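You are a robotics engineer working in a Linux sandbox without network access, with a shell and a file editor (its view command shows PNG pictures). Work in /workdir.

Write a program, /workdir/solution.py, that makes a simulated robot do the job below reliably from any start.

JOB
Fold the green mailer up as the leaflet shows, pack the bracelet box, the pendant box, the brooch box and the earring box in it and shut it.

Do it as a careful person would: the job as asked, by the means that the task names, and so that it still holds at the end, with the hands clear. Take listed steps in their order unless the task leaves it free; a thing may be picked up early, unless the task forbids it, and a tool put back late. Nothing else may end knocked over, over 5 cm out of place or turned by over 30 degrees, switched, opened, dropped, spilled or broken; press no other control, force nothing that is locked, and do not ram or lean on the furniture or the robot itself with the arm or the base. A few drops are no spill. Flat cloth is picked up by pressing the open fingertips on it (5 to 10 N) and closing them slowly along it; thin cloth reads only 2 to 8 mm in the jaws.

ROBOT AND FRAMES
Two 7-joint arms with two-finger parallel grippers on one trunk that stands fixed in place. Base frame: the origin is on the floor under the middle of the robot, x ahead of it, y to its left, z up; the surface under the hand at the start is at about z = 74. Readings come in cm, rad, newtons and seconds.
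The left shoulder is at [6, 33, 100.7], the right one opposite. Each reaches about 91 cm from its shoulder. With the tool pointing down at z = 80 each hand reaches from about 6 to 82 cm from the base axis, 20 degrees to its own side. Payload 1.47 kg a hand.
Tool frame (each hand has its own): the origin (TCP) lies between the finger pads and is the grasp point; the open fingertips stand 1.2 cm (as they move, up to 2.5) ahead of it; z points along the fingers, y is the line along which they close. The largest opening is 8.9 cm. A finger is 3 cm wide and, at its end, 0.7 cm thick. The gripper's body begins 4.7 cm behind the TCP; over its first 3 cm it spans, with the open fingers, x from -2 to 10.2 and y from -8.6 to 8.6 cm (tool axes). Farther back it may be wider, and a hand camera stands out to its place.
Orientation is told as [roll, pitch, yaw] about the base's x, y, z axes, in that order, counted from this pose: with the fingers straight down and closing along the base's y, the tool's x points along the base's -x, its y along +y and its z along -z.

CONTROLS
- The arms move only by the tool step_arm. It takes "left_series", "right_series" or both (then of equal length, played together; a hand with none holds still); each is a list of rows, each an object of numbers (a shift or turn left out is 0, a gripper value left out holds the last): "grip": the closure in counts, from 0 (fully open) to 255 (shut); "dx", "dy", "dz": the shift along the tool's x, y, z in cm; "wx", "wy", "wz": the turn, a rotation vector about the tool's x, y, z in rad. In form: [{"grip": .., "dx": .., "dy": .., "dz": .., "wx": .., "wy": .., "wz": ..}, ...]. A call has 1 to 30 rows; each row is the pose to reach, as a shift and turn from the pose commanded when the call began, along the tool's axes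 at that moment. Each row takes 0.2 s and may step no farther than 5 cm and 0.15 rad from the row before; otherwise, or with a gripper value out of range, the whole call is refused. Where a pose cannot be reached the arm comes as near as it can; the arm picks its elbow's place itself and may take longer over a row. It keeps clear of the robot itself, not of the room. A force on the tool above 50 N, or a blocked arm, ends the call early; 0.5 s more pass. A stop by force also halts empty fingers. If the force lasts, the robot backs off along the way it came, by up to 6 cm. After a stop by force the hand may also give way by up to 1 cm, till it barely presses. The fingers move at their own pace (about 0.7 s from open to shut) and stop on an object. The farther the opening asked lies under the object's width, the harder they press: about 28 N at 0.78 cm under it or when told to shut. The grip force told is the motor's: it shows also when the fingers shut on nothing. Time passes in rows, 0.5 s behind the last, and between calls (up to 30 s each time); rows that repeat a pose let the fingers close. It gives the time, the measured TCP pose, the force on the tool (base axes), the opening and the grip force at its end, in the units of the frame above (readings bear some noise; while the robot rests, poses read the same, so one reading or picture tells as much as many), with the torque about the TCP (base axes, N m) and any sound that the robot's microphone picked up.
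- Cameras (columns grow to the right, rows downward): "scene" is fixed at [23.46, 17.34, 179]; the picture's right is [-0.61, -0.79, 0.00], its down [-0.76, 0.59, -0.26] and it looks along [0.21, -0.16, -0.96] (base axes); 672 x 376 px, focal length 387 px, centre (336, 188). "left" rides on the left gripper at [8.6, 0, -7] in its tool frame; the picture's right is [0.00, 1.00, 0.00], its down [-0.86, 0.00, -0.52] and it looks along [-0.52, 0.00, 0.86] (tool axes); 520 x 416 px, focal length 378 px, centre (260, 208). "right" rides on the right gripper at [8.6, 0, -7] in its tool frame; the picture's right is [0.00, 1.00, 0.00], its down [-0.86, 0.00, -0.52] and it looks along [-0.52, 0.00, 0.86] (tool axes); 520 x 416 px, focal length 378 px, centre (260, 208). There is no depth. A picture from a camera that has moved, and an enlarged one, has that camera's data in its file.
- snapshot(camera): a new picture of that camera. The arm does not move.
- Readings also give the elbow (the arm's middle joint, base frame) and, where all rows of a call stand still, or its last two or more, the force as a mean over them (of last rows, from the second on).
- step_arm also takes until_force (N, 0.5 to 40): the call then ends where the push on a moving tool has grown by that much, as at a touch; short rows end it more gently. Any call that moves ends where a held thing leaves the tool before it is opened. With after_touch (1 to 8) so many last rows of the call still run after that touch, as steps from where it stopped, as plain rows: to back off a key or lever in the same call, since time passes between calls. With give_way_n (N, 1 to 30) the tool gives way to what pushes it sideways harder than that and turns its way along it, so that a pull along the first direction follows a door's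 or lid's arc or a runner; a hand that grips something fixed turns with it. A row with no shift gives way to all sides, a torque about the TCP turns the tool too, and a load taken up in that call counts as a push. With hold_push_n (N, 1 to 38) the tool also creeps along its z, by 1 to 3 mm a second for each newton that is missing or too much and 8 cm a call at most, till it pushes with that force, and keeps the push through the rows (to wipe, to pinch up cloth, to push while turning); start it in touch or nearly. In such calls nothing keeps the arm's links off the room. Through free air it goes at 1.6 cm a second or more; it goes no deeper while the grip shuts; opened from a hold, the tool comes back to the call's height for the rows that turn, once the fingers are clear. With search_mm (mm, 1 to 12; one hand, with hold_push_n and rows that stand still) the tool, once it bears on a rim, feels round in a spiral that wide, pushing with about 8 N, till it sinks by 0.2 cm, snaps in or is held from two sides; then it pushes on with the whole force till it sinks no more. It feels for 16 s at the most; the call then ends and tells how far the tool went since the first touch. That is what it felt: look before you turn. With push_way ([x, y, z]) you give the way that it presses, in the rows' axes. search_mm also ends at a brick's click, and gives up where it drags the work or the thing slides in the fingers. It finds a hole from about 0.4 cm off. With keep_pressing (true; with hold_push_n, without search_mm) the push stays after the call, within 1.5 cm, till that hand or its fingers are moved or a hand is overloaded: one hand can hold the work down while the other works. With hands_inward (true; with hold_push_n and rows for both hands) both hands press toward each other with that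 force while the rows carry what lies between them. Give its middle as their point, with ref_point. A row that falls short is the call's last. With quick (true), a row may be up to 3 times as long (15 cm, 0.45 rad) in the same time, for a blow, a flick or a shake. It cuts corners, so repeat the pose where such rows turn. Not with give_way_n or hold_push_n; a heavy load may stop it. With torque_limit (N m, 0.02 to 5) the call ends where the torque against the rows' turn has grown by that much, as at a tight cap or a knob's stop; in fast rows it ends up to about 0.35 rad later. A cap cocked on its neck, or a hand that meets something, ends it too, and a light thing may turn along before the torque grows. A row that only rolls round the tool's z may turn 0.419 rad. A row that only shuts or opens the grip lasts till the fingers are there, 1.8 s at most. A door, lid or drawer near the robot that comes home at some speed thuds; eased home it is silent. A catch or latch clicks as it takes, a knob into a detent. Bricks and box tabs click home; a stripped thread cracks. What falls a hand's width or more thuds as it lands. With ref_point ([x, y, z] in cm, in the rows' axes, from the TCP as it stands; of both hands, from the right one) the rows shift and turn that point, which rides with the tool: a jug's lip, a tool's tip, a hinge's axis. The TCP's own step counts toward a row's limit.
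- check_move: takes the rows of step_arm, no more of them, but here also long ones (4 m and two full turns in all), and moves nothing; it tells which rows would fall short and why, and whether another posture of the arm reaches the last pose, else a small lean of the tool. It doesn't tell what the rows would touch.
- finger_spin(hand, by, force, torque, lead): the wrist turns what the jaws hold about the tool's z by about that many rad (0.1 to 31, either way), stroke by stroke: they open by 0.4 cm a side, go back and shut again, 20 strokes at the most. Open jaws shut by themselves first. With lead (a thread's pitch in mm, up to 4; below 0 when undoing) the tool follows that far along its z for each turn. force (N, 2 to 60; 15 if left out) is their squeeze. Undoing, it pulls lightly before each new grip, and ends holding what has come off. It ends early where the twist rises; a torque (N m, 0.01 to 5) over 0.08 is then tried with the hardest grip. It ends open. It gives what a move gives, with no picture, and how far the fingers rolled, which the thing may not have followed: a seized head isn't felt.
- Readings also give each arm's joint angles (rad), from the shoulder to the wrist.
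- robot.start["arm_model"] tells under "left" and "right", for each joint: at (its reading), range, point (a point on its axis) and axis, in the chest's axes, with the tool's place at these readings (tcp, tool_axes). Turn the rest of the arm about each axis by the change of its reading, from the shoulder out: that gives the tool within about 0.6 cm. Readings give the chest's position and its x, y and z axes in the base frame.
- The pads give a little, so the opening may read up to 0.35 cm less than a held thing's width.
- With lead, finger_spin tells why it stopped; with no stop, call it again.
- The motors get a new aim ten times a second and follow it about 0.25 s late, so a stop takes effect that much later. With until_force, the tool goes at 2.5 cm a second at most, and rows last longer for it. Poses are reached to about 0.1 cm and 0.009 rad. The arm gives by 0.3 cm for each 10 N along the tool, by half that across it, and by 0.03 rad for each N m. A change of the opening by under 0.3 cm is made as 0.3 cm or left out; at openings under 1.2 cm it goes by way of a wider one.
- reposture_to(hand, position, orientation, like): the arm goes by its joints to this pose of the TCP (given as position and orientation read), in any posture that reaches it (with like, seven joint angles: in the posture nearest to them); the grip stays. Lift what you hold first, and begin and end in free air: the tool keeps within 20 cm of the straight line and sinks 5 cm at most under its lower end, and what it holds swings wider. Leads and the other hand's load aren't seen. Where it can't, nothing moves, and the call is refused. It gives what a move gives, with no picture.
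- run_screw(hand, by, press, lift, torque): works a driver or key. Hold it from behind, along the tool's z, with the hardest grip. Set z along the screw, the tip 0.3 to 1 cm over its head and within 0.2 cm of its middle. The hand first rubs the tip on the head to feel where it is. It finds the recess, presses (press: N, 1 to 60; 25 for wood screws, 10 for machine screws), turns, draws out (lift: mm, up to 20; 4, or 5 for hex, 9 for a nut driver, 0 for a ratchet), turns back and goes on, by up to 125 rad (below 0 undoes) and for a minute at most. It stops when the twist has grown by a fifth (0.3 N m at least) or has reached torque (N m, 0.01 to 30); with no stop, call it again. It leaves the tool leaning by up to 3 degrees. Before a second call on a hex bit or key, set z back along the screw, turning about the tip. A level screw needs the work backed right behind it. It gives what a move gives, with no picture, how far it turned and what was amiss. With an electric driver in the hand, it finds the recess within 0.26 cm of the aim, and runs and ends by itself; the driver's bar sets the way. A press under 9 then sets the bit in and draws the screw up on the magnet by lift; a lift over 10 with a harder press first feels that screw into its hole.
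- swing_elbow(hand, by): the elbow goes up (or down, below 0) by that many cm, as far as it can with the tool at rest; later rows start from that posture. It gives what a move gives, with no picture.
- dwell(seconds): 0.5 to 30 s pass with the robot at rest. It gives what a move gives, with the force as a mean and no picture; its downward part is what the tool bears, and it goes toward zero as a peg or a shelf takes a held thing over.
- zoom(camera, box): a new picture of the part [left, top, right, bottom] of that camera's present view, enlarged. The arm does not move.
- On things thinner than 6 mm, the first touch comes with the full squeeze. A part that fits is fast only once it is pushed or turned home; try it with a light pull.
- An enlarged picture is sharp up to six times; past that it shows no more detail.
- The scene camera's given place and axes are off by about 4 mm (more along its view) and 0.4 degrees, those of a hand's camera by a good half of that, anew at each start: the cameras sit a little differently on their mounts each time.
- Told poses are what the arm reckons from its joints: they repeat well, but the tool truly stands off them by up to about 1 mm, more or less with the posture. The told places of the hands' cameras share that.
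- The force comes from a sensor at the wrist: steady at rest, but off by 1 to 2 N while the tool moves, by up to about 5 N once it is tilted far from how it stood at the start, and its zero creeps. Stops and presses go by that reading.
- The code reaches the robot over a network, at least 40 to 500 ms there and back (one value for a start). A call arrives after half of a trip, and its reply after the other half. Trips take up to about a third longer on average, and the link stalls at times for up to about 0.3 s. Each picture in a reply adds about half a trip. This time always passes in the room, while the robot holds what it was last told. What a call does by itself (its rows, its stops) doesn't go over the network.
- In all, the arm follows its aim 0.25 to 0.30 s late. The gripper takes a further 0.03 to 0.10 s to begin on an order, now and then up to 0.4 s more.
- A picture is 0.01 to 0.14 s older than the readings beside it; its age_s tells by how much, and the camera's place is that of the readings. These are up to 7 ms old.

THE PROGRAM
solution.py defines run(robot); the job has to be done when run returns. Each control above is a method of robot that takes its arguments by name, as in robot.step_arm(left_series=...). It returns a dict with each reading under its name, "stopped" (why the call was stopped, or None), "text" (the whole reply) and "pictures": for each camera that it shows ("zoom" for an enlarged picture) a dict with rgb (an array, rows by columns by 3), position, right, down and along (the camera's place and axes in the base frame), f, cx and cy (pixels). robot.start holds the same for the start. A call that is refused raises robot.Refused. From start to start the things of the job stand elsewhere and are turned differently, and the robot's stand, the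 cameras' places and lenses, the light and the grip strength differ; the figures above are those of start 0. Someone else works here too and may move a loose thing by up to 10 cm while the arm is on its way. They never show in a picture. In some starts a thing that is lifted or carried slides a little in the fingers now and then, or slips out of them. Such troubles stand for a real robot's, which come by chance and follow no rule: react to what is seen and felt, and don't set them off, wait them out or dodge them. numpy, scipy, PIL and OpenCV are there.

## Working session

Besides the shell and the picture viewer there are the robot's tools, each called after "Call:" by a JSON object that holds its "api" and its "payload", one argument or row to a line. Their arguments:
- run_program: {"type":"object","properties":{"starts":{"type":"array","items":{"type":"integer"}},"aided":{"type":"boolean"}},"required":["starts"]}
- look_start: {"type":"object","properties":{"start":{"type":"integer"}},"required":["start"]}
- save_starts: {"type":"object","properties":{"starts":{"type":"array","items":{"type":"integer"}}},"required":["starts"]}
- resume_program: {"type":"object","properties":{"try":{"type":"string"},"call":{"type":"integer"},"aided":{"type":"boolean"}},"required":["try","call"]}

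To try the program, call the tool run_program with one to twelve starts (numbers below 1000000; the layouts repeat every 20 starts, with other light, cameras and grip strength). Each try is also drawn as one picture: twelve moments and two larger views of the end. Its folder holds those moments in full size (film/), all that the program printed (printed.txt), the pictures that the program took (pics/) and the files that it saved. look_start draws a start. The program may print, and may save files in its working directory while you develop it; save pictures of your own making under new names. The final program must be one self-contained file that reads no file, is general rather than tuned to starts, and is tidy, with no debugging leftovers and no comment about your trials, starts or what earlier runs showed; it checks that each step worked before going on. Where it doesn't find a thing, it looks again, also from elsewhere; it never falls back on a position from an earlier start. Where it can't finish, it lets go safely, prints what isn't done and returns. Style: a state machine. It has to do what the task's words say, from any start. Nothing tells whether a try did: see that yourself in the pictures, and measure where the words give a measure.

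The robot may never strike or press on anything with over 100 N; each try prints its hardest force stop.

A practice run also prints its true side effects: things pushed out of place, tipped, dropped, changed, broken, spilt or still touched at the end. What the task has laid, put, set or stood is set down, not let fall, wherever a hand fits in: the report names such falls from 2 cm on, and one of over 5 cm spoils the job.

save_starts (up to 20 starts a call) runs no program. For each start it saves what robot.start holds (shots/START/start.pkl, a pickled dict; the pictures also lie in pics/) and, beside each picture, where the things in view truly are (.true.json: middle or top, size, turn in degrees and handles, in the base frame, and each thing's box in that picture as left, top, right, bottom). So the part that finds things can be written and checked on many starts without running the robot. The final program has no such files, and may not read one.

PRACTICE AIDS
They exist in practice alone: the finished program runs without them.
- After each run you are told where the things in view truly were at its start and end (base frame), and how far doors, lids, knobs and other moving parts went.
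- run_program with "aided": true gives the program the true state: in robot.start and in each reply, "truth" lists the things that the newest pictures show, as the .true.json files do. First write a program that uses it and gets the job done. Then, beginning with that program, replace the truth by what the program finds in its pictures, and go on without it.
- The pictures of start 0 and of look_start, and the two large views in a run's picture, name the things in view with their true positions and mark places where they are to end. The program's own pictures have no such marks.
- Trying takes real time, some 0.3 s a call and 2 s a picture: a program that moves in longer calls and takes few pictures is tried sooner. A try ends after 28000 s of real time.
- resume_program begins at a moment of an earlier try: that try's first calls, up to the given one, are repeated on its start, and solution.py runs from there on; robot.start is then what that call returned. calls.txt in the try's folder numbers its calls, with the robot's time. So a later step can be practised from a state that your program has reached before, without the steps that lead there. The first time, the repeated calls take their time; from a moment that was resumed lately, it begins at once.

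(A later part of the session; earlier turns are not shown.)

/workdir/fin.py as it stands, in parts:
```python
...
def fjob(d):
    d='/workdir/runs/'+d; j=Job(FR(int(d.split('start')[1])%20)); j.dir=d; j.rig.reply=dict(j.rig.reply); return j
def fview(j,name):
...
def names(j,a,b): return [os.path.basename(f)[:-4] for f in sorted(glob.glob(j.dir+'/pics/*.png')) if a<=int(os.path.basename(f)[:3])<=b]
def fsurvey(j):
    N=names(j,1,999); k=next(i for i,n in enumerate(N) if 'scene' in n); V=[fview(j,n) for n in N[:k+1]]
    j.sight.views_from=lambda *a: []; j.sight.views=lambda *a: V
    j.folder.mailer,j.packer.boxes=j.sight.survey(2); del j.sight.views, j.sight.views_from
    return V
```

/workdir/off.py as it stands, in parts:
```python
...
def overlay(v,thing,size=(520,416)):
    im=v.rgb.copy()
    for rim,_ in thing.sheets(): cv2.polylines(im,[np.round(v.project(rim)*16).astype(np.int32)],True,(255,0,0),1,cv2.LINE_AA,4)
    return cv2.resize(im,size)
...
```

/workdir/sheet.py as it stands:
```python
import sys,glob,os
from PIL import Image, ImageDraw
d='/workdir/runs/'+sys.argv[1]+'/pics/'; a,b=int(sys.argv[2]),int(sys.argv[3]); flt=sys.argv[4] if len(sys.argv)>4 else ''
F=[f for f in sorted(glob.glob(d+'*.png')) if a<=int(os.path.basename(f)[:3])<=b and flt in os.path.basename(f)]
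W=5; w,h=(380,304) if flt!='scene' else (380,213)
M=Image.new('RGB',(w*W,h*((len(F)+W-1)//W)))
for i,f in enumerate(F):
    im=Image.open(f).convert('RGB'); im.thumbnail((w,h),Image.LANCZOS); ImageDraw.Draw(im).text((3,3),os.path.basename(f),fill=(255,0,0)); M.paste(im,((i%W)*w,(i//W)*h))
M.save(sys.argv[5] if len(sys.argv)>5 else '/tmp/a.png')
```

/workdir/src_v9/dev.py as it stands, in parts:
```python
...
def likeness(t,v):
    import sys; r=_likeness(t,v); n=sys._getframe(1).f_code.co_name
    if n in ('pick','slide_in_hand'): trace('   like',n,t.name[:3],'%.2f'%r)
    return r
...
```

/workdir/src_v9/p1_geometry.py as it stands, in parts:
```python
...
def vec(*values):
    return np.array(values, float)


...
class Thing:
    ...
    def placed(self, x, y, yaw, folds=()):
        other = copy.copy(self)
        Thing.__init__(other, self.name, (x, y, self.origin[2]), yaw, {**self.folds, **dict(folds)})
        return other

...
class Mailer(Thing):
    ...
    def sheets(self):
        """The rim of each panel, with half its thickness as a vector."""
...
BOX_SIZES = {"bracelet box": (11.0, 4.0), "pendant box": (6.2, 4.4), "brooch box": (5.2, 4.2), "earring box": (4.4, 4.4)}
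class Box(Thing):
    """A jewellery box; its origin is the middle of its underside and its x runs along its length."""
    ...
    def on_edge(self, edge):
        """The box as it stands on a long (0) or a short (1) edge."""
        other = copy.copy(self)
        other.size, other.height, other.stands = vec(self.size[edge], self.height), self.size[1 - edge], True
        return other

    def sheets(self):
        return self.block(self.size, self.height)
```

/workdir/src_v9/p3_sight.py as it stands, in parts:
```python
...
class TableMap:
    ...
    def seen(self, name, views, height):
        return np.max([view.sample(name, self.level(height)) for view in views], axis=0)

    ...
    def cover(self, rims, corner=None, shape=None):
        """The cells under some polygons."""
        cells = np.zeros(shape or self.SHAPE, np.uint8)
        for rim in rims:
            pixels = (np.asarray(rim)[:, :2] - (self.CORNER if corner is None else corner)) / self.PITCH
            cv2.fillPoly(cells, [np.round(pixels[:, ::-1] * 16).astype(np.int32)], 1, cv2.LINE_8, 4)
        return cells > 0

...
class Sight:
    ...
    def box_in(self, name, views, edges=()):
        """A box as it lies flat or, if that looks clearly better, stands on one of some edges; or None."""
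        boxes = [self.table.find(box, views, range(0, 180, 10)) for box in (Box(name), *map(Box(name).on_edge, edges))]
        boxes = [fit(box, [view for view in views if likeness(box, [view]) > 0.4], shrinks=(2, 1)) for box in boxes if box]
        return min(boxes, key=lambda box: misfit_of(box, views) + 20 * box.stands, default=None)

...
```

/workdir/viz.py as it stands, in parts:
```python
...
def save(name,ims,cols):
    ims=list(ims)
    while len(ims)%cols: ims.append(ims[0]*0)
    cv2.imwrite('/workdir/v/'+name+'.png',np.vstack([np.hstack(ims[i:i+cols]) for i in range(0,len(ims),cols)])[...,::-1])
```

```bash
cd /workdir; cat mont.py; cat fin.py; python3 mont.py 095; ls runs/095_start134/pics | grep png | tr '\n' ' '; cat runs/095_start134/printed.txt
```

```text
import sys,glob,os,json
import numpy as np
from PIL import Image, ImageDraw
run=sys.argv[1]
dirs=sorted(glob.glob(f'runs/{run}_start*'))
def crop(path,c=(44,0,78),r=60):
    im=Image.open(path); j=json.load(open(path[:-3]+'json'))
    return im,j
tiles=[];ends=[]
for d in dirs:
    sc=sorted(glob.glob(d+'/pics/*_scene.png'))
    for idx,lst in ((-8,tiles),(-1,ends)):
        p=sc[idx]; im=Image.open(p).convert('RGB')
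        t=im.crop((250,100,430,260)).resize((360,320),Image.LANCZOS)
        ImageDraw.Draw(t).text((4,4),d.split('_')[-1]+' '+os.path.basename(p),fill=(255,0,0))
        lst.append(t)
for name,lst in (('packed',tiles),('ends',ends)):
    W=5;H=(len(lst)+W-1)//W
    M=Image.new('RGB',(360*W,320*H))
    for i,t in enumerate(lst): M.paste(t,((i%W)*360,(i//W)*320))
    M.save(f'/tmp/{name}.png')
# offline views from the pics of a final-build run
exec(open('/workdir/off.py').read())
import json,os
from PIL import Image
def fjob(d):
    d='/workdir/runs/'+d; j=Job(FR(int(d.split('start')[1])%20)); j.dir=d; j.rig.reply=dict(j.rig.reply); return j
def fview(j,name):
    cam=name.split('_')[1]; p=json.load(open(f'{j.dir}/pics/{name}.json')); p['rgb']=np.array(Image.open(f'{j.dir}/pics/{name}.png').convert('RGB'))
    r=j.rig.reply
    for h in HANDS:
        q=j.rig.rest[h]; arm=j.rig.arms[h]; tcp,tool=arm.forward(q)[:2]
        if h==cam:
            C=np.column_stack([p[k] for k in ('right','down','along')]); T=np.column_stack([(0,1,0),(-0.8555,0,-0.5179),(-0.5179,0,0.8555)])
            tool=C@T.T; tcp=np.array(p['position'])-tool@(8.6,0,-7)
            q2=arm.solve(Pose(tcp,tool,OPEN),q); q=q if q2 is None else q2
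        r[h+'_joint angles']=list(q); r[h+'_position']=list(tcp); r[h+'_orientation']=list(Rotation.from_matrix(tool@TOOL_DOWN).as_euler('xyz')); r[h+'_gripper_width']=8.89
    v=View(j.sight.cameras[cam],p,j.rig); v.rgb=p['rgb']; return v
def names(j,a,b): return [os.path.basename(f)[:-4] for f in sorted(glob.glob(j.dir+'/pics/*.png')) if a<=int(os.path.basename(f)[:3])<=b]
def fsurvey(j):
    N=names(j,1,999); k=next(i for i,n in enumerate(N) if 'scene' in n); V=[fview(j,n) for n in N[:k+1]]
    j.sight.views_from=lambda *a: []; j.sight.views=lambda *a: V
    j.folder.mailer,j.packer.boxes=j.sight.survey(2); del j.sight.views, j.sight.views_from
    return V
000_left.png 000_right.png 000_scene.png 008_left.png 012_right.png 017_left.png 022_right.png 025_left.png 026_right.png 027_scene.png 032_left.png 035_left.png 046_left.png 047_right.png 048_scene.png 053_right.png 055_right.png 067_left.png 068_right.png 069_scene.png 074_left.png 076_left.png 088_left.png 089_right.png 090_scene.png 094_left.png 095_scene.png 129_left.png 130_right.png 131_scene.png 134_left.png 135_scene.png 159_left.png 160_right.png 161_scene.png 164_left.png 165_scene.png 185_left.png 186_right.png 187_scene.png 190_right.png 191_scene.png 199_left.png 200_right.png 201_scene.png 204_left.png 205_scene.png 224_left.png 225_right.png 226_scene.png 229_right.png 230_scene.png 248_left.png 249_right.png 250_scene.png 253_right.png 254_scene.png 272_left.png 273_right.png 274_scene.png 277_left.png 278_scene.png 308_left.png 309_right.png 310_scene.png 313_right.png 314_scene.png 341_left.png 342_right.png 343_scene.png 347_left.png 349_left.png 354_left.png 355_right.png 356_scene.png 363_left.png 364_right.png 365_scene.png 366_left.png 367_right.png 368_scene.png 369_left.png 370_right.png 371_scene.png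 372_left.png 373_right.png 374_scene.png Trying to pack the boxes: no hand can get at the pendant box.
Trying to pack the boxes: no hand can get at the pendant box.
Trying to pack the boxes: no hand can get at the pendant box.
Trying to pack the boxes: no hand can get at the pendant box.
Not done: pack the boxes; fold the tuck flap and the wings; shut the lid.
```

View /workdir/runs/095_start134/film.png

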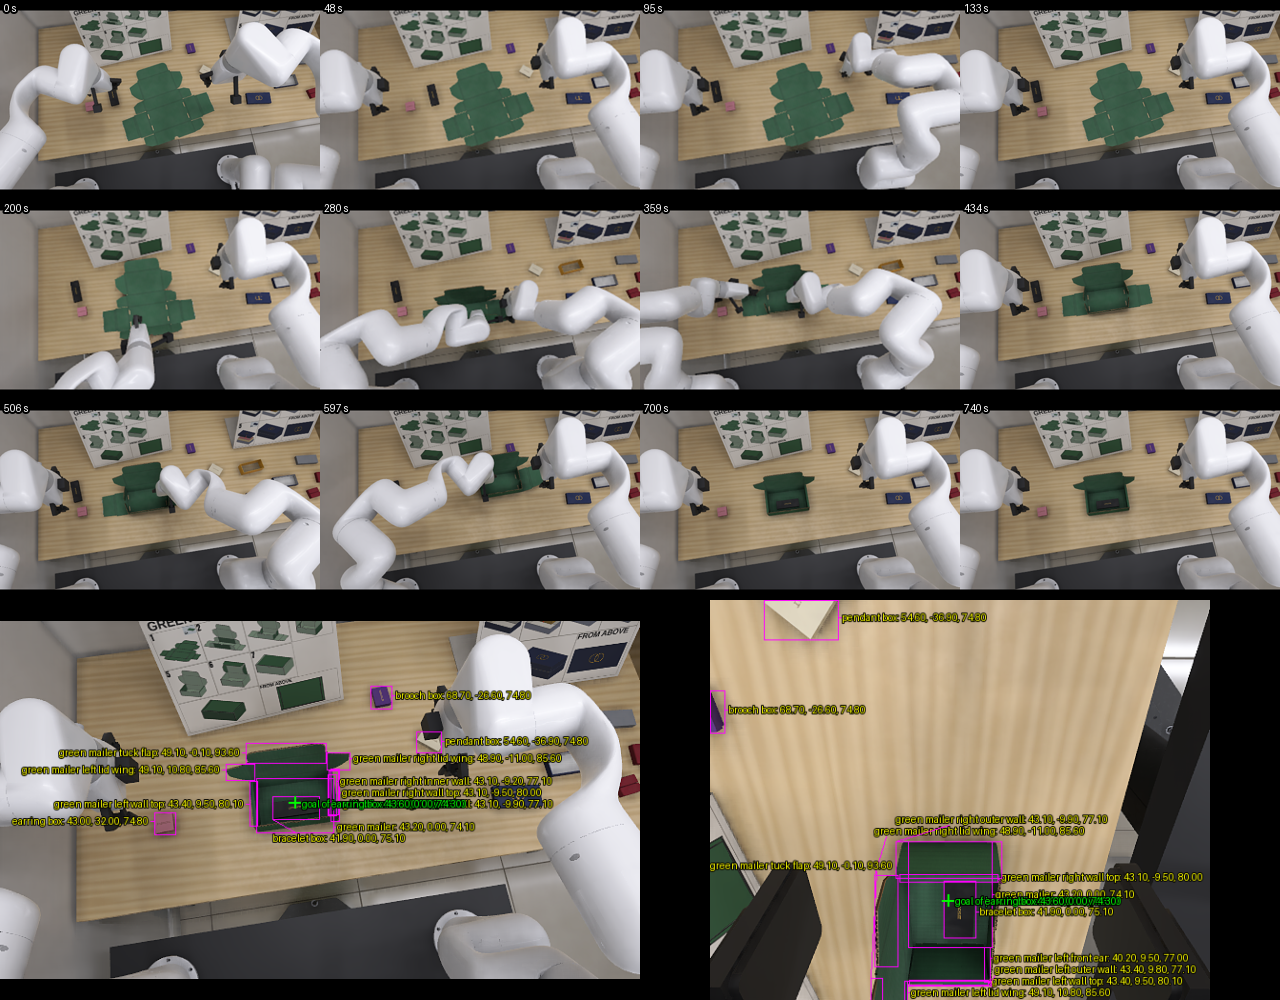

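```bash
cd /workdir && cat > t45.py <<'E'
exec(open('/workdir/fin.py').read())
j=fjob('095_start134'); V0=fsurvey(j)
print({n:b and (b.origin[:2].round(1),round(b.yaw)) for n,b in j.packer.boxes.items()})
ims=[]
for a,b in ((67,69),(88,90),(363,365),(366,368),(369,371),(372,374)):
    V=[fview(j,n) for n in names(j,a,b)]
    bx=j.sight.box_in('pendant box',V,(0,1))
    print(a,bx and (bx.origin.round(1),round(bx.yaw),bx.stands,[round(likeness(bx,[v]),2) for v in V]))
    if a in(67,366) and bx: ims.append(np.hstack([overlay(v,bx,(620,416)) for v in V]))
Image.fromarray(np.vstack(ims)).save('/tmp/a.png')
E
python3 t45.py
```

```text
{'bracelet box': (array([49.2, 16.5]), 8), 'pendant box': (array([ 54.5, -32.1]), 49), 'brooch box': (array([ 68.7, -26.7]), 5), 'earring box': (array([45., 28.]), 3)}
67 (array([67.4, 18.1, 74. ]), 71, False, [0.9, 0.65, 0.59])
88 (array([67.5, 18.1, 74. ]), 69, False, [0.89, 0.63, 0.58])
363 (array([67.5, 18.1, 74. ]), 69, False, [0.9, 0.6, 0.63])
366 (array([67.5, 18.2, 74. ]), 71, False, [0.9, 0.64, 0.64])
369 (array([67.5, 18.3, 74. ]), 69, False, [0.91, 0.6, 0.65])
372 (array([67.5, 18.2, 74. ]), 71, False, [0.9, 0.63, 0.63])
```

View /tmp/packed.png

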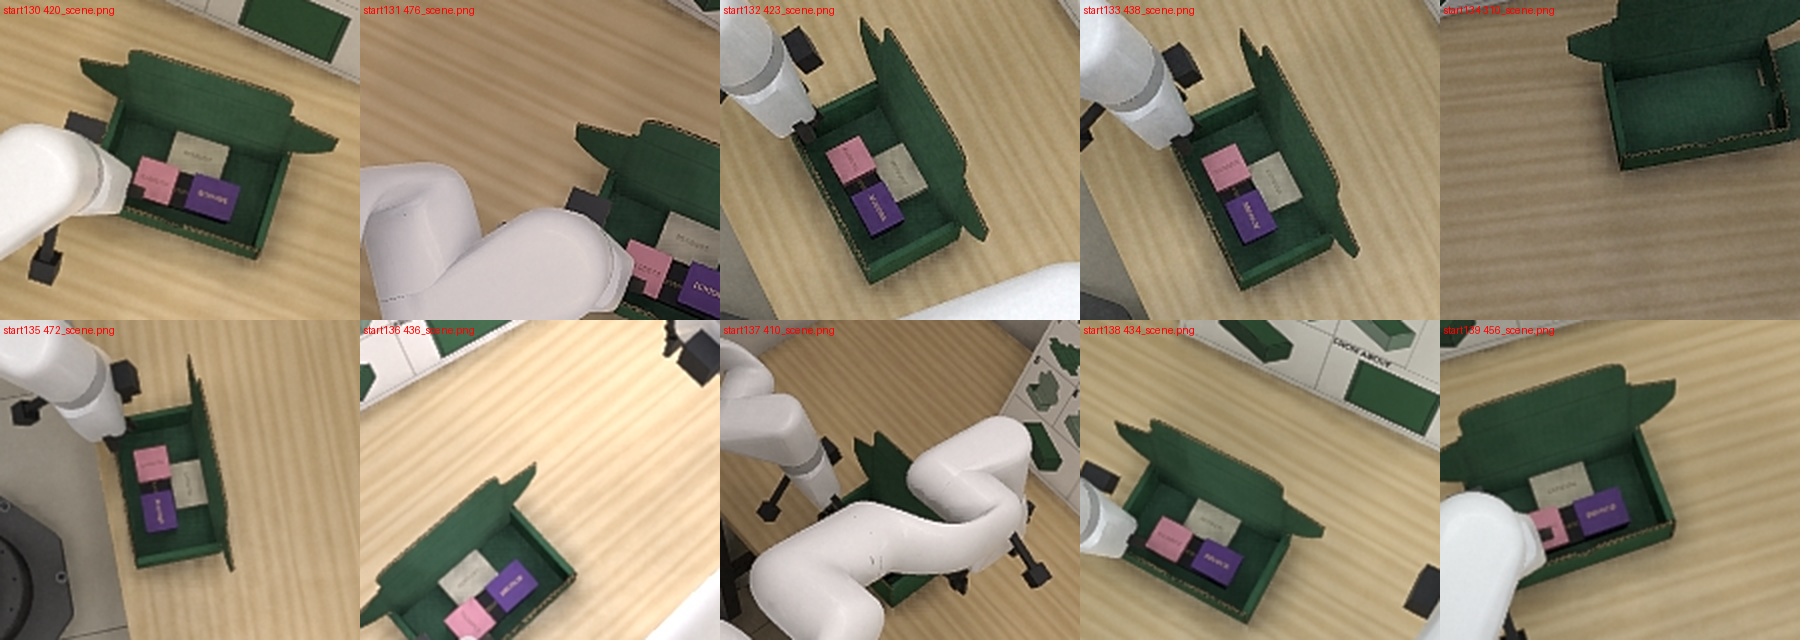

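View /tmp/ends.png

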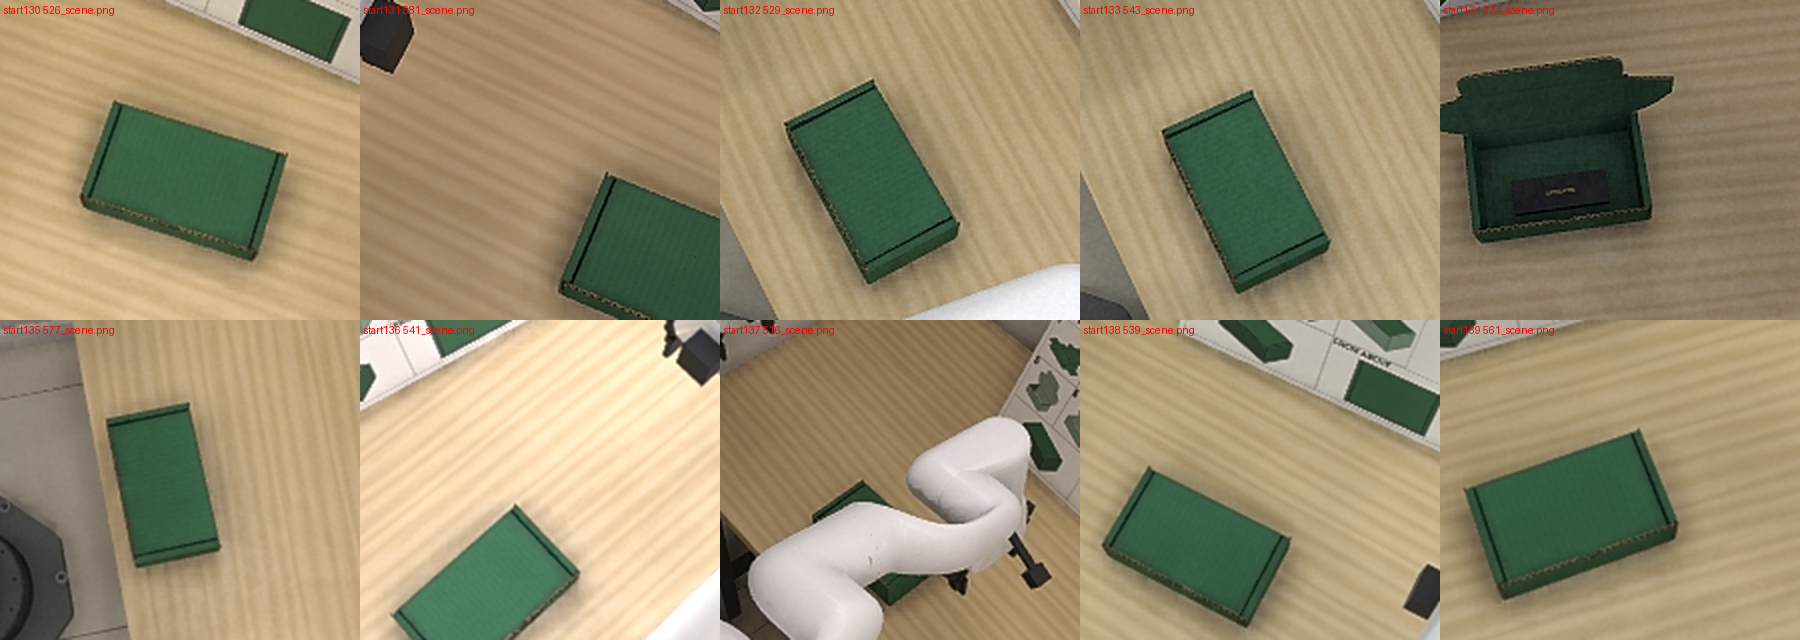

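View /tmp/a.png

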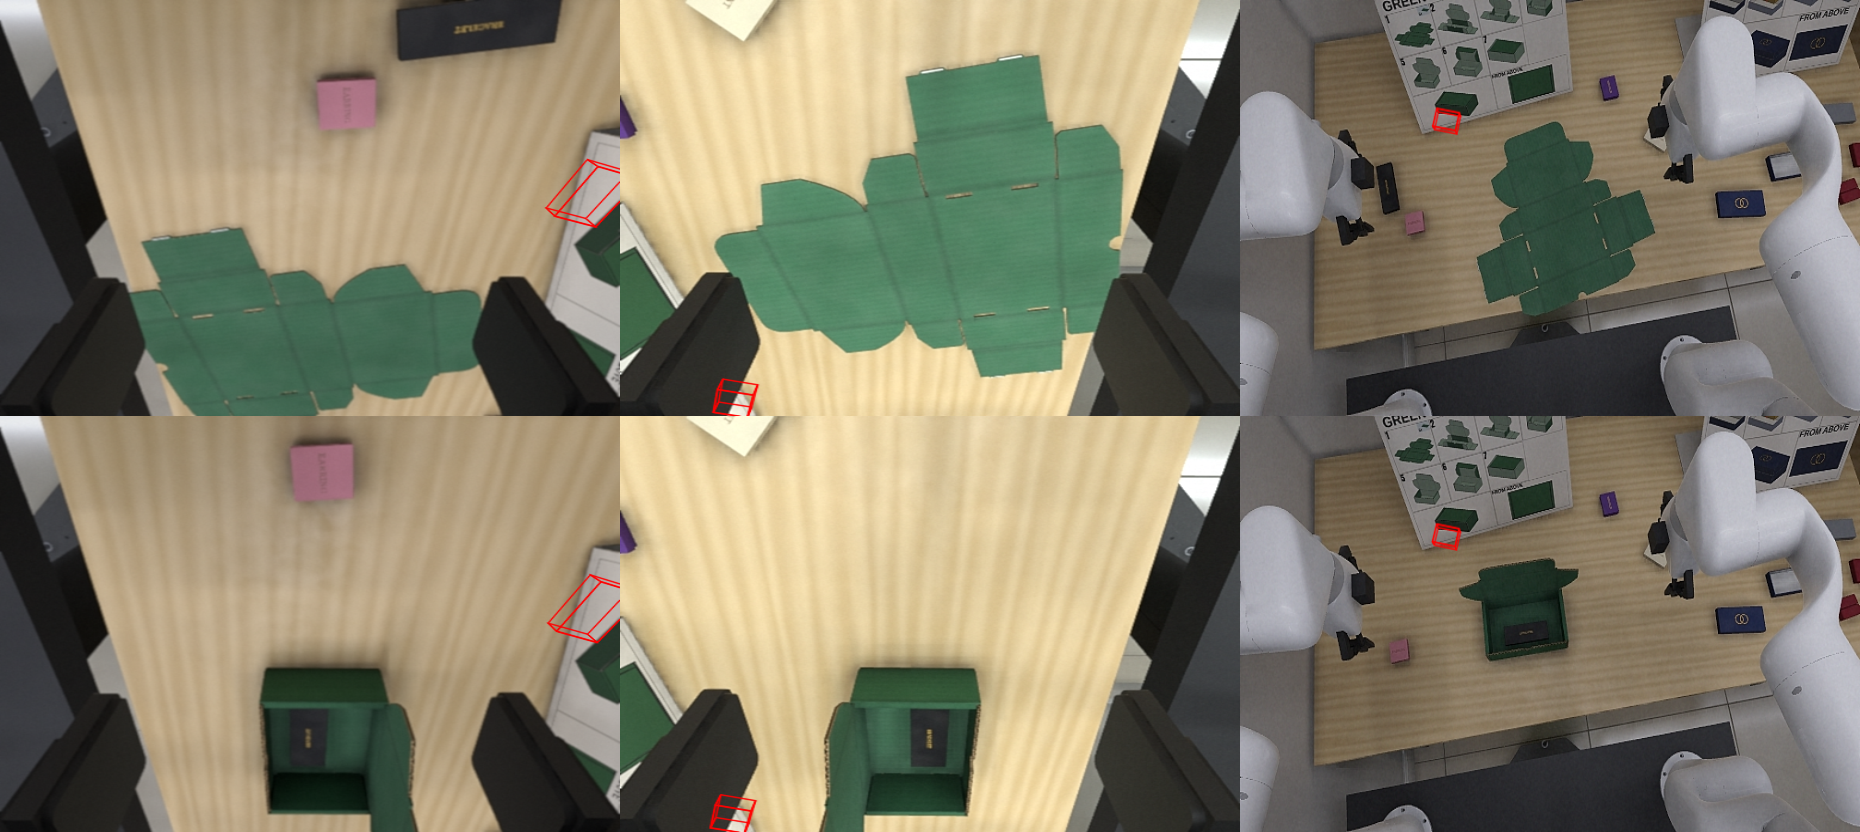

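```bash
cd /workdir && python3 sheet.py 095_start137 400 412 '' /tmp/b.png; cat src/p2_rig.py
```

```text
# ----------------------------------------------------------------------------- moving the robot

class Trouble(Exception):
    """A step could not be done."""


Course = collections.namedtuple("Course", "mark start balls work")
CRUISE, GIVE = 27.0, 0.03
OWN_WIDTH = {"left": 48.5, "right": 64.0}  # how far out the arms go without need


class Rig:
    """The two arms: keeps track of what they were told and turns paths of poses into calls."""

    def __init__(self, robot):
        self.robot, self.reply = robot, robot.start
        chest = np.array(self.reply["chest position"])
        self.arms = {h: ArmModel(SIDE[h], self.reply["arm_model"][h], chest, self.reply["chest axes"]) for h in HANDS}
        self.aims, self.planned, self.rest, self.moved_last = {}, {}, {}, None
        self.room_width = {"left": OWN_WIDTH["left"], "right": math.inf}
        self.rest_place = {h: vec(42, 29 * SIDE[h], TABLE + CRUISE + 2) for h in HANDS}
        for hand, arm in self.arms.items():
            self.sync(hand, grip_for(self.width(hand)))
            pose = Pose(self.rest_place[hand], rot_z(-90 * SIDE[hand]) @ TOOL_DOWN, OPEN)
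            self.rest[hand] = arm.solve(pose, vec(0, -0.4, 0, 2.2, 0, 1.3, 1.6))

    def width(self, hand):
        return self.reply[hand + "_gripper_width"]

    def squeezes(self, hand):
        return self.reply[hand + "_grip_force"] > 4

    def force(self, hand):
        return np.array(self.reply[hand + "_ft_force"])

    def joints(self, hand):
        return np.array(self.reply[hand + "_joint angles"])

    def pose(self, hand):
        axes = Rotation.from_euler("xyz", self.reply[hand + "_orientation"]).as_matrix() @ TOOL_DOWN
        return Pose(self.reply[hand + "_position"], axes, grip_for(self.width(hand)))

    def sync(self, hand, grip=None):
        """Takes the measured pose for the commanded one."""
        self.aims[hand] = self.pose(hand).with_grip(self.aims[hand].grip if grip is None else grip)

    def call(self, name, **arguments):
        self.reply = getattr(self.robot, name)(**arguments)
        return self.reply

    def picture(self, camera):
        return self.robot.snapshot(camera=camera)["pictures"][camera]

    def heard(self, sound):
        return sound in self.reply["text"]

    def rows(self, paths, step, turn):
        """The paths cut into equally many poses, no farther apart than a step."""
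        now, rows = {h: self.aims[h] for h in paths}, {h: [] for h in paths}
        for i in range(max(map(len, paths.values()))):
            goals = {h: path[min(i, len(path) - 1)] for h, path in paths.items()}
            gaps = np.array([now[h].gap(goal) for h, goal in goals.items()])
            count = max(1, math.ceil((gaps / (step, turn)).max() - 1e-6))
            for h, goal in goals.items():
                rows[h] += [now[h].towards(goal, (k + 1) / count) for k in range(count)]
            now = goals
        return rows

    def series(self, hand, poses):
        start, series = self.aims[hand], []
        for pose in poses:
            values = [*(pose.p - start.p) @ start.axes, *rotvec(start.axes.T @ pose.axes), pose.grip]
            series.append({k: round(float(v), 5) for k, v in zip(("dx", "dy", "dz", "wx", "wy", "wz", "grip"), values)})
        return series

    def move(self, paths, step=4.0, turn=0.13, **options):
        """Plays paths (lists of poses, by hand) together. True if it ended at a touch that was asked for."""
        rows, self.moved_last = self.rows(paths, step, turn), next(iter(paths))
        for hand, poses in rows.items():
            postures = self.arms[hand].follow(poses, self.joints(hand))
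            if postures is not None and not self.within_room(hand, postures, 0.0):
                raise Trouble("an arm would come too near the wall")
        while any(rows.values()):
            count = min(30, int(2.8 / turn), *map(len, rows.values()))
            self.call("step_arm", **{h + "_series": self.series(h, r[:count]) for h, r in rows.items()}, **options)
            stop, short = self.reply["stopped"], "out of reach" in self.reply["text"]
            if stop and "left the tool" in stop:
                count = min(count, int(re.search(r"row (\d+)", stop).group(1)))
            for hand, poses in rows.items():
                self.aims[hand] = poses[count - 1]
                free = np.linalg.norm(self.force(hand)) < 3.5
                if stop or short or free and self.aims[hand].gap(self.pose(hand))[0] > 0.25:
                    self.sync(hand)
                elif "hold_push_n" in options:
                    self.sync(hand)
                    self.aims[hand] = self.aims[hand].moved(-GIVE * self.force(hand))
            if short:
                raise Trouble("an arm fell short of its way")
            rows = {h: r[count:] for h, r in rows.items()}
            if stop and "left the tool" in stop:
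                rows = self.rows(rows, step, turn)
            elif stop and "until_force" in options and "limit" not in stop:
                return True
            elif stop:
                raise Trouble(stop.split(";")[0])
        return False

    def go(self, hand, *poses, **options):
        return self.move({hand: list(poses)}, **options)

    def shift(self, hand, by, **options):
        return self.go(hand, self.aims[hand].moved(by), **options)

    def grip(self, hand, grip):
        self.go(hand, self.aims[hand].with_grip(grip))

    def push(self, hand, force, way, poses=None, rows=8, **options):
        """Presses along a way with a steady force, standing still or following poses."""
        way = [float(v) for v in way @ self.aims[hand].axes]
        return self.move({hand: poses or [self.aims[hand]] * rows}, hold_push_n=force, push_way=way, **options)

    def reposture(self, hand, joints):
        tcp, tool, _, _ = self.arms[hand].forward(joints)
        angles = Rotation.from_matrix(tool @ TOOL_DOWN).as_euler("xyz")
        for _ in range(2):
            stop = self.call("reposture_to", hand=hand, position=tcp.tolist(), orientation=angles.tolist(), like=joints.tolist())["stopped"]
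            self.sync(hand)
            if not stop:
                return
            if "left the tool" not in stop:
                break
        raise Trouble(stop.split(";")[0])

    def above(self, pose):
        return Pose((*pose.p[:2], max(TABLE + CRUISE, pose.p[2])), pose.axes, pose.grip)

    def within_room(self, hand, postures, margin):
        """Whether some postures keep an arm off the side wall, or at least bring it no nearer."""
        balls = np.array([self.arms[hand].balls(joints) for joints in (self.joints(hand), *postures)])
        out = (balls[..., 1] * SIDE[hand] + BALL_RADII).max(1)
        return out.max() < max(self.room_width[hand] - margin, out[0] + 0.2)

    def can_go(self, hand, pose, then_rest=False):
        postures = self.arms[hand].follow(in_steps([self.aims[hand], pose], 4, 0.2), self.joints(hand))
        if postures is not None and then_rest:
            postures = [*postures, *np.linspace(postures[-1], self.rest[hand], 9)]
        return postures is not None and self.within_room(hand, postures, 0.8)

    def rooms(self, hand, balls):
        """Marks for how clear an arm keeps of the side wall, of its own shoulder, of the table and of the trunk."""
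        out, elbow = (balls[..., 1] * SIDE[hand] + BALL_RADII).max(), balls[:, AT_ELBOW]
        return (self.room_width[hand] - 0.8 - out, 0.8 + (OWN_WIDTH[hand] - 1.6 - out) / 12,
                (np.linalg.norm(balls[:, FROM_WRIST, None] - balls[:, None, AT_SHOULDER], axis=3).min() - 11) / 4,
                (balls[:, AT_ELBOW.start:ARM_BALLS, 2].min() - TABLE - 6) / 4, (balls[..., 0].min() + 14) / 4,
                (np.maximum(elbow[..., 0], elbow[..., 1] * SIDE[hand]).min() - 17) / 4)

    def courses(self, hand, path):
        """The ways in which an arm can go from rest along a path, each with a mark (1 is good, under 0 is bad)."""
        arm, found, top = self.arms[hand], [], self.above(path[0])
        down, work = in_steps([top, path[0]], 7, 0.25), in_steps(path, 7, 0.25)
        for seed in arm.seeds(top, self.rest[hand]):
            first = arm.solve(top, seed)
            for joints in [] if first is None else arm.swivels(top, first):
                on = arm.follow(down + work[1:], joints)
                if on is None:
                    continue
                lead = np.linspace(self.rest[hand], joints, 7)
                balls = np.array([arm.balls(j) for j in (*lead, *on)])
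                swerve = np.array([arm.forward(j)[0] for j in lead]) - np.linspace(self.rest_place[hand], top.p, 7)
                mark = min(1.0, *self.rooms(hand, balls), (np.minimum(on - arm.low, arm.high - on).min() - 0.06) / 0.2,
                           (1.0 - np.abs(np.diff(on, axis=0)).max()) / 0.5,
                           (17 - np.linalg.norm(swerve, axis=1).max()) / 5, (swerve[:, 2].min() + 4) / 2)
                found.append(Course(mark - 0.03 * np.linalg.norm((joints - self.rest[hand])[:6]), joints, balls, len(work)))
        return found

    def plan(self, paths):
        """The best courses for one path, or for two of which the second is gone while the first is under way."""
        options = [self.courses(hand, path) for hand, path in paths.items()]
        for hand in set(HANDS) - set(paths):
            options.insert(0, [Course(1.0, None, self.arms[hand].balls(self.joints(hand))[None], 1)])
        best = -math.inf, None
        for courses in itertools.product(*options):
            mark = min(course.mark for course in courses) + 0.1 * sum(course.mark for course in courses)
            if mark > best[0]:
                first, second = courses
                gaps = np.linalg.norm(first.balls[-first.work:, None, :, None] - second.balls[:, None], axis=4)
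                gaps[..., ARM_BALLS:, ARM_BALLS:] = np.inf
                mark = min(mark, ((gaps - BALL_RADII[:, None] - BALL_RADII).min() + 1) / 4)
            if mark > best[0]:
                best = mark, courses[-len(paths):]
        return best

    def choose(self, options, paths_of, least=-0.3):
        """Picks the option whose paths suit the arms best; come() then takes the postures planned for them."""
        best = least, None, None
        for option in options:
            paths = paths_of(option)
            mark, courses = self.plan(paths)
            if mark > best[0]:
                best = mark, option, dict(zip(paths, courses))
            if mark > 0.8:
                break
        if best[2] is None:
            raise Trouble("the arms cannot reach the work")
        self.planned = best[2]
        return best[1]

    def come(self, hand, pose, gap=3.0):
        """From rest to a little over a pose."""
        if hand in self.planned:
            self.reposture(hand, self.planned.pop(hand).start)
        self.go(hand, self.above(pose), *[pose.moved(UP * (gap + h)) for h in (4.5, 2.5, 1, 0)])

    def retire(self, hand):
        """Straight up, then to rest with open fingers. Where the elbow would swing out too far, it is drawn in bit by bit."""
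        self.sync(hand)
        arm, top = self.arms[hand], self.above(self.aims[hand])
        if not self.can_go(hand, top, then_rest=True):  # the wrist's roll is eased off its limit on the way
            top = Pose(top.p, arm.forward(self.joints(hand) * (1, 1, 1, 1, 1, 1, 0.75))[1], top.grip)
        for pose in in_steps([self.aims[hand], top], 3, 0.3)[1:] + [top] * 3:
            if self.can_go(hand, top, then_rest=True):
                self.go(hand, top, top.with_grip(OPEN))
                break
            joints = arm.solve(pose, self.joints(hand))
            postures = [] if joints is None else [j for j in arm.swivels(pose, joints, 1) if self.within_room(hand, [j], 0.8)]
            if postures:
                self.reposture(hand, min(postures, key=lambda j: np.linalg.norm((j - self.rest[hand])[:6])))
        else:
            self.grip(hand, OPEN)
        self.reposture(hand, self.rest[hand])

    def withdraw(self, hand):
        """Lets go of the mailer and backs away to rest, from wherever the hand is."""
        self.sync(hand)
        if self.aims[hand].grip == SHUT and self.width(hand) > 0.12:
            self.grip(hand, grip_for(self.width(hand) + 2))
        pose = self.aims[hand]
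        if pose.p[2] < TABLE + CRUISE - 3:
            backs = (pose.moved(pose.axes[:, 2] * -length) for length in (7, 5, 3, 1))
            self.go(hand, next((back for back in backs if self.can_go(hand, back)), pose), step=1.5)
        if np.abs(self.joints(hand) - self.rest[hand]).max() > 0.1 or self.width(hand) < 8.5:
            self.retire(hand)
```

View /tmp/b.png

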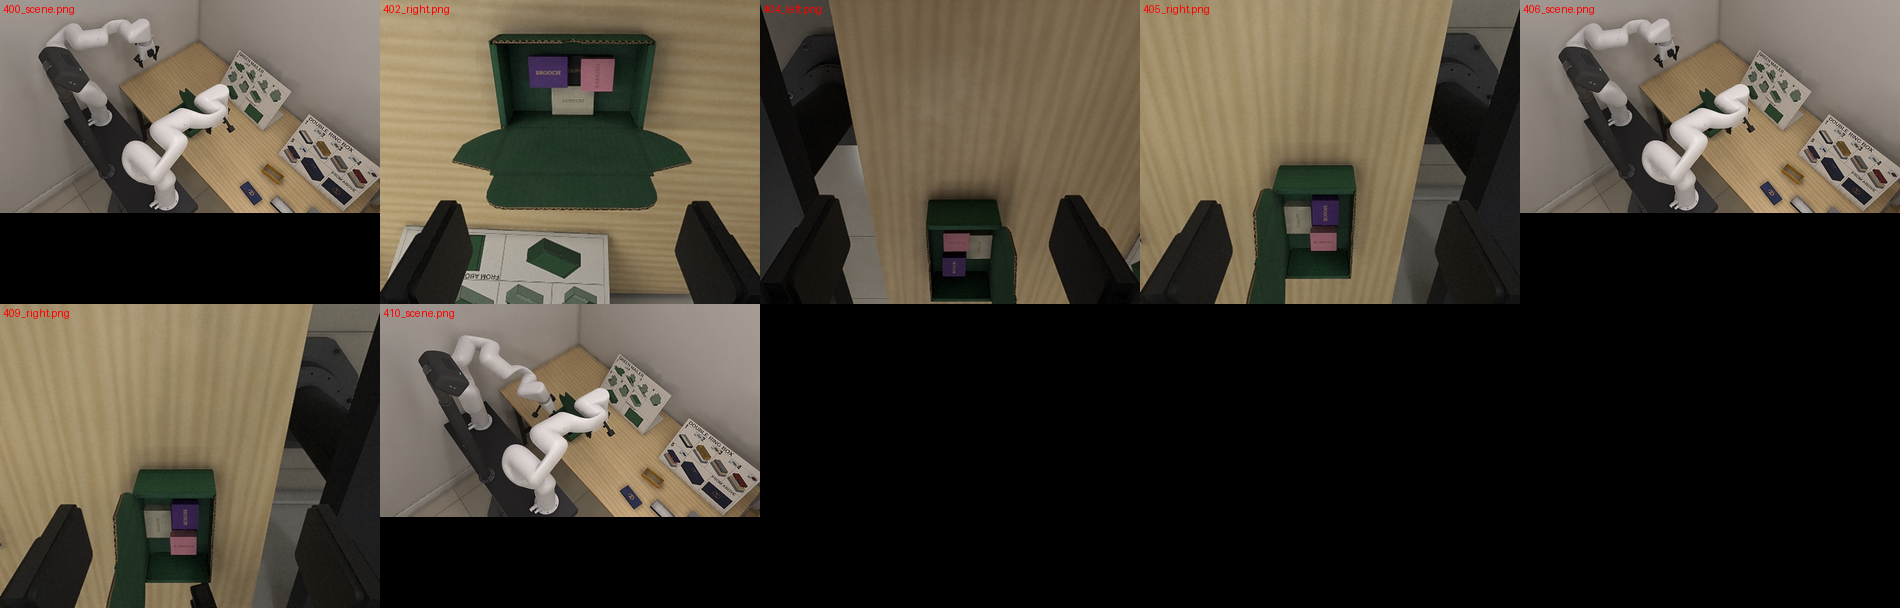

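```bash
cd /workdir && nproc && cat > t46.py <<'E'
import os; os.environ['OMP_NUM_THREADS']='1'; os.environ['OPENBLAS_NUM_THREADS']='1'
exec(open('/workdir/fin.py').read())
cv2.setNumThreads(1)
def marks_of(self,thing,views,yaws=range(0,180,10)):
    height = thing.origin[2] + thing.height
    own, wood, card = (self.seen(name, views, height) for name in (thing.name, "wood", "mailer"))
    evidence = own - np.maximum(wood, card - own); A=[];B=[]
    for yaw in yaws:
        rims = [sheet[0] for sheet in thing.placed(0, 0, yaw).sheets()]
        reach = int(np.abs(np.vstack(rims)[:, :2]).max() / self.PITCH) + 6
        inside = self.cover(rims, -self.PITCH * vec(reach, reach), (2 * reach + 1,) * 2)
        core, ring = ndimage.binary_erosion(inside), ndimage.binary_dilation(inside, iterations=3) & ~inside
        f=lambda im,part: cv2.filter2D(im.astype(np.float32), -1, (part / part.sum()).astype(np.float32),borderType=cv2.BORDER_CONSTANT)
        m=np.minimum(f(evidence,core),f(-evidence,ring))
        A.append(m*self.bare); B.append(m*(f(self.bare,inside)>0.85))
    return np.max(A,0),np.max(B,0)
def one(d):
    try:
        j=fjob(d); V0=fsurvey(j); T=j.sight.table; out=[]
        N=names(j,1,999); VE=[fview(j,n) for n in N[-3:]]
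        for name,b in j.packer.boxes.items():
            if b is None: out.append((d,name,None)); continue
            near=np.linalg.norm(T.cells-b.origin[:2],axis=2)<9
            row=[]
            for V in (V0[-3:],V0):
                A,B=marks_of(T,Box(name),V); row+= [A[near].max(),A[~near].max(),B[~near].max()]
                E=[marks_of(T,Box(name).on_edge(e),V) for e in (0,1)]; row+=[max(e[0][~near].max() for e in E),max(e[1][~near].max() for e in E)]
            out.append((d,name,row))
        return out
    except Exception as e: return [(d,repr(e),None)]
import multiprocessing as mp
D=[os.path.basename(d) for r in ('085','086','092','095') for d in sorted(glob.glob(f'runs/{r}_start*'))]
R=sum(mp.Pool(os.cpu_count()).map(one,D,1),[]); pickle.dump(R,open('/tmp/t46.pkl','wb'))
print([r[:2] for r in R if r[2] is None])
for name in BOX_SIZES:
    M=np.array([r[2] for r in R if r[1]==name and r[2]])
    print(name); print(' rest TP',np.sort(M[:,0]).round(2)); print(' all TP',np.sort(M[:,5]).round(2)[:12])
    for k,l in ((1,'rest FP'),(2,'rest FP foot'),(3,'rest edge'),(4,'rest edge foot'),(6,'all FP'),(7,'all FP foot'),(8,'all edge'),(9,'all edge foot')): print(' ',l,np.sort(M[:,k]).round(2)[-6:])
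E
time python3 t46.py
```

```text
2
[]
bracelet box
 rest TP [0.45 0.68 0.72 0.74 0.74 0.75 0.77 0.78 0.78 0.79 0.81 0.81 0.82 0.82 0.83 0.84 0.84 0.84 0.84 0.86 0.86 0.86 0.86 0.86 0.87 0.87 0.87 0.88 0.88 0.89 0.89 0.89 0.89 0.9  0.9  0.91 0.91 0.91 0.92
 0.93]
 all TP [0.71 0.74 0.75 0.77 0.78 0.82 0.82 0.83 0.84 0.84 0.86 0.86]
  rest FP [0.19 0.19 0.19 0.2  0.22 0.32]
  rest FP foot [0.01 0.01 0.02 0.02 0.07 0.11]
  rest edge [0.76 0.77 0.77 0.83 0.83 0.84]
  rest edge foot [0.76 0.77 0.77 0.83 0.83 0.84]
  all FP [0.23 0.23 0.25 0.26 0.27 0.29]
  all FP foot [0.06 0.09 0.1  0.12 0.15 0.15]
  all edge [0.72 0.72 0.73 0.73 0.77 0.8 ]
  all edge foot [0.72 0.72 0.73 0.73 0.77 0.8 ]
pendant box
 rest TP [0.   0.01 0.02 0.19 0.63 0.64 0.72 0.72 0.73 0.74 0.74 0.81 0.84 0.85 0.87 0.88 0.89 0.9  0.9  0.9  0.9  0.91 0.92 0.92 0.92 0.93 0.94 0.94 0.94 0.94 0.94 0.94 0.95 0.95 0.95 0.96 0.97 0.98 0.99
 0.99]
 all TP [0.74 0.88 0.88 0.89 0.89 0.9  0.9  0.9  0.9  0.91 0.92 0.92]
  rest FP [0.46 0.48 0.49 0.49 0.51 0.54]
  rest FP foot [0.35 0.36 0.36 0.38 0.4  0.42]
  rest edge [0.72 0.72 0.72 0.72 0.72 0.73]
  rest edge foot [0.72 0.72 0.72 0.72 0.72 0.73]
  all FP [0.46 0.47 0.48 0.5  0.51 0.51]
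  all FP foot [0.33 0.33 0.33 0.34 0.38 0.41]
  all edge [0.7  0.7  0.72 0.76 0.78 0.82]
  all edge foot [0.7  0.7  0.72 0.76 0.78 0.82]
brooch box
 rest TP [0.   0.   0.   0.16 0.22 0.24 0.26 0.44 0.5  0.53 0.58 0.67 0.67 0.68 0.68 0.71 0.73 0.73 0.74 0.74 0.75 0.75 0.78 0.78 0.78 0.8  0.8  0.83 0.83 0.83 0.83 0.88 0.89 0.9  0.91 0.91 0.91 0.91 0.91
 0.92]
 all TP [0.68 0.69 0.7  0.71 0.71 0.74 0.76 0.76 0.76 0.77 0.77 0.78]
  rest FP [0.02 0.02 0.02 0.02 0.02 0.03]
  rest FP foot [0. 0. 0. 0. 0. 0.]
  rest edge [0.01 0.02 0.03 0.16 0.27 0.27]
  rest edge foot [0.   0.   0.   0.16 0.27 0.27]
  all FP [0.01 0.01 0.01 0.02 0.02 0.03]
  all FP foot [0. 0. 0. 0. 0. 0.]
  all edge [0.05 0.05 0.06 0.07 0.16 0.27]
  all edge foot [0.   0.   0.   0.01 0.16 0.27]
earring box
 rest TP [0.27 0.42 0.65 0.66 0.79 0.79 0.8  0.81 0.82 0.82 0.82 0.83 0.83 0.84 0.84 0.84 0.85 0.85 0.85 0.86 0.87 0.87 0.88 0.88 0.88 0.89 0.89 0.89 0.9  0.92 0.93 0.94 0.95 0.95 0.97 0.97 0.97 0.97 0.97
 0.99]
 all TP [0.78 0.81 0.81 0.81 0.83 0.83 0.83 0.84 0.84 0.84 0.85 0.86]
  rest FP [0.1  0.11 0.11 0.11 0.12 0.48]
  rest FP foot [0.1  0.11 0.11 0.11 0.12 0.48]
  rest edge [0.19 0.21 0.21 0.22 0.23 0.26]
  rest edge foot [0.19 0.21 0.21 0.22 0.23 0.26]
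  all FP [0.19 0.2  0.22 0.22 0.24 0.48]
  all FP foot [0.11 0.11 0.11 0.12 0.12 0.48]
  all edge [0.27 0.28 0.29 0.3  0.32 0.33]
  all edge foot [0.27 0.27 0.28 0.29 0.32 0.33]
real	5m53.535s
user	11m22.674s
sys	0m1.875s
```

```bash
cd /workdir && cat sub.py; grep -n -i "refus\|no way" runs/095_start135/calls.txt | head; sed -n 1,110p runs/095_start135/calls.txt | cut -c1-200
```

```text
def sub(f,*pairs):
    import glob
    f=glob.glob('/workdir/src/%s*.py'%f)[0]; s=open(f).read()
    for a,b in pairs:
        assert a in s,a
        s=s.replace(a,b)
    open(f,'w').write(s)
def between(f,a,b,new):
    import glob
    f=glob.glob('/workdir/src/%s*.py'%f)[0]; s=open(f).read(); i=s.index(a); k=s.index(b,i+1) if b else len(s)
    open(f,'w').write(s[:i]+new+s[k:])
1 1.8 s step_arm
2 6.6 s reposture_to
3 7.6 s step_arm
4 13.1 s reposture_to
5 15.6 s reposture_to
6 15.6 s snapshot
7 18.1 s reposture_to
8 20.5 s reposture_to
9 20.6 s snapshot
10 23.1 s reposture_to
11 29.0 s reposture_to
12 29.1 s snapshot
13 35.0 s reposture_to
14 40.9 s reposture_to
15 40.9 s snapshot
16 46.8 s reposture_to
17 46.8 s snapshot
18 46.9 s snapshot
19 47.0 s snapshot
20 56.3 s reposture_to
21 58.1 s step_arm
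22 59.0 s step_arm
23 59.1 s snapshot
24 61.0 s step_arm
25 61.0 s snapshot
26 62.7 s step_arm
27 64.7 s step_arm
28 67.0 s step_arm
29 68.8 s step_arm
30 70.3 s step_arm
31 71.5 s step_arm
32 73.7 s step_arm
33 75.3 s reposture_to
34 75.3 s snapshot
35 75.4 s snapshot
36 75.6 s snapshot
37 83.0 s reposture_to
38 84.8 s step_arm
39 85.8 s step_arm
40 85.8 s snapshot
41 87.5 s step_arm
42 87.6 s snapshot
43 89.3 s step_arm
44 91.2 s step_arm
45 93.4 s step_arm
46 95.1 s step_arm
47 96.1 s step_arm
48 97.3 s step_arm
49 99.9 s step_arm
50 105.5 s reposture_to
51 105.5 s snapshot
52 105.6 s snapshot
53 105.8 s snapshot
54 112.8 s reposture_to
55 115.2 s step_arm
56 115.2 s snapshot
57 115.4 s snapshot
58 116.7 s step_arm
59 118.9 s step_arm
60 122.5 s reposture_to
61 125.1 s step_arm
62 126.3 s step_arm
63 128.9 s step_arm
64 132.4 s step_arm
65 133.6 s step_arm
66 135.2 s step_arm
67 136.6 s step_arm
68 139.6 s step_arm
69 142.2 s step_arm
70 144.7 s step_arm
71 146.7 s step_arm
72 148.5 s step_arm
73 149.3 s step_arm
74 151.3 s step_arm
75 152.4 s step_arm
76 155.2 s step_arm
77 156.3 s step_arm
78 158.8 s reposture_to
79 160.2 s step_arm
80 162.6 s step_arm
81 164.1 s step_arm
82 166.8 s reposture_to
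83 166.9 s snapshot
84 167.0 s snapshot
85 167.1 s snapshot
86 174.5 s reposture_to
87 176.8 s step_arm
88 176.9 s snapshot
89 177.0 s snapshot
90 178.4 s step_arm
91 180.6 s step_arm
92 183.4 s reposture_to
93 186.8 s step_arm
94 187.9 s step_arm
95 190.5 s step_arm
96 194.1 s step_arm
97 195.3 s step_arm
98 196.9 s step_arm
99 198.2 s step_arm
100 201.2 s step_arm
101 203.8 s step_arm
102 206.4 s step_arm
103 208.2 s step_arm
104 209.9 s step_arm
105 210.7 s step_arm
106 212.7 s step_arm
107 213.9 s step_arm
108 216.7 s step_arm
109 219.4 s reposture_to
110 221.8 s step_arm
```

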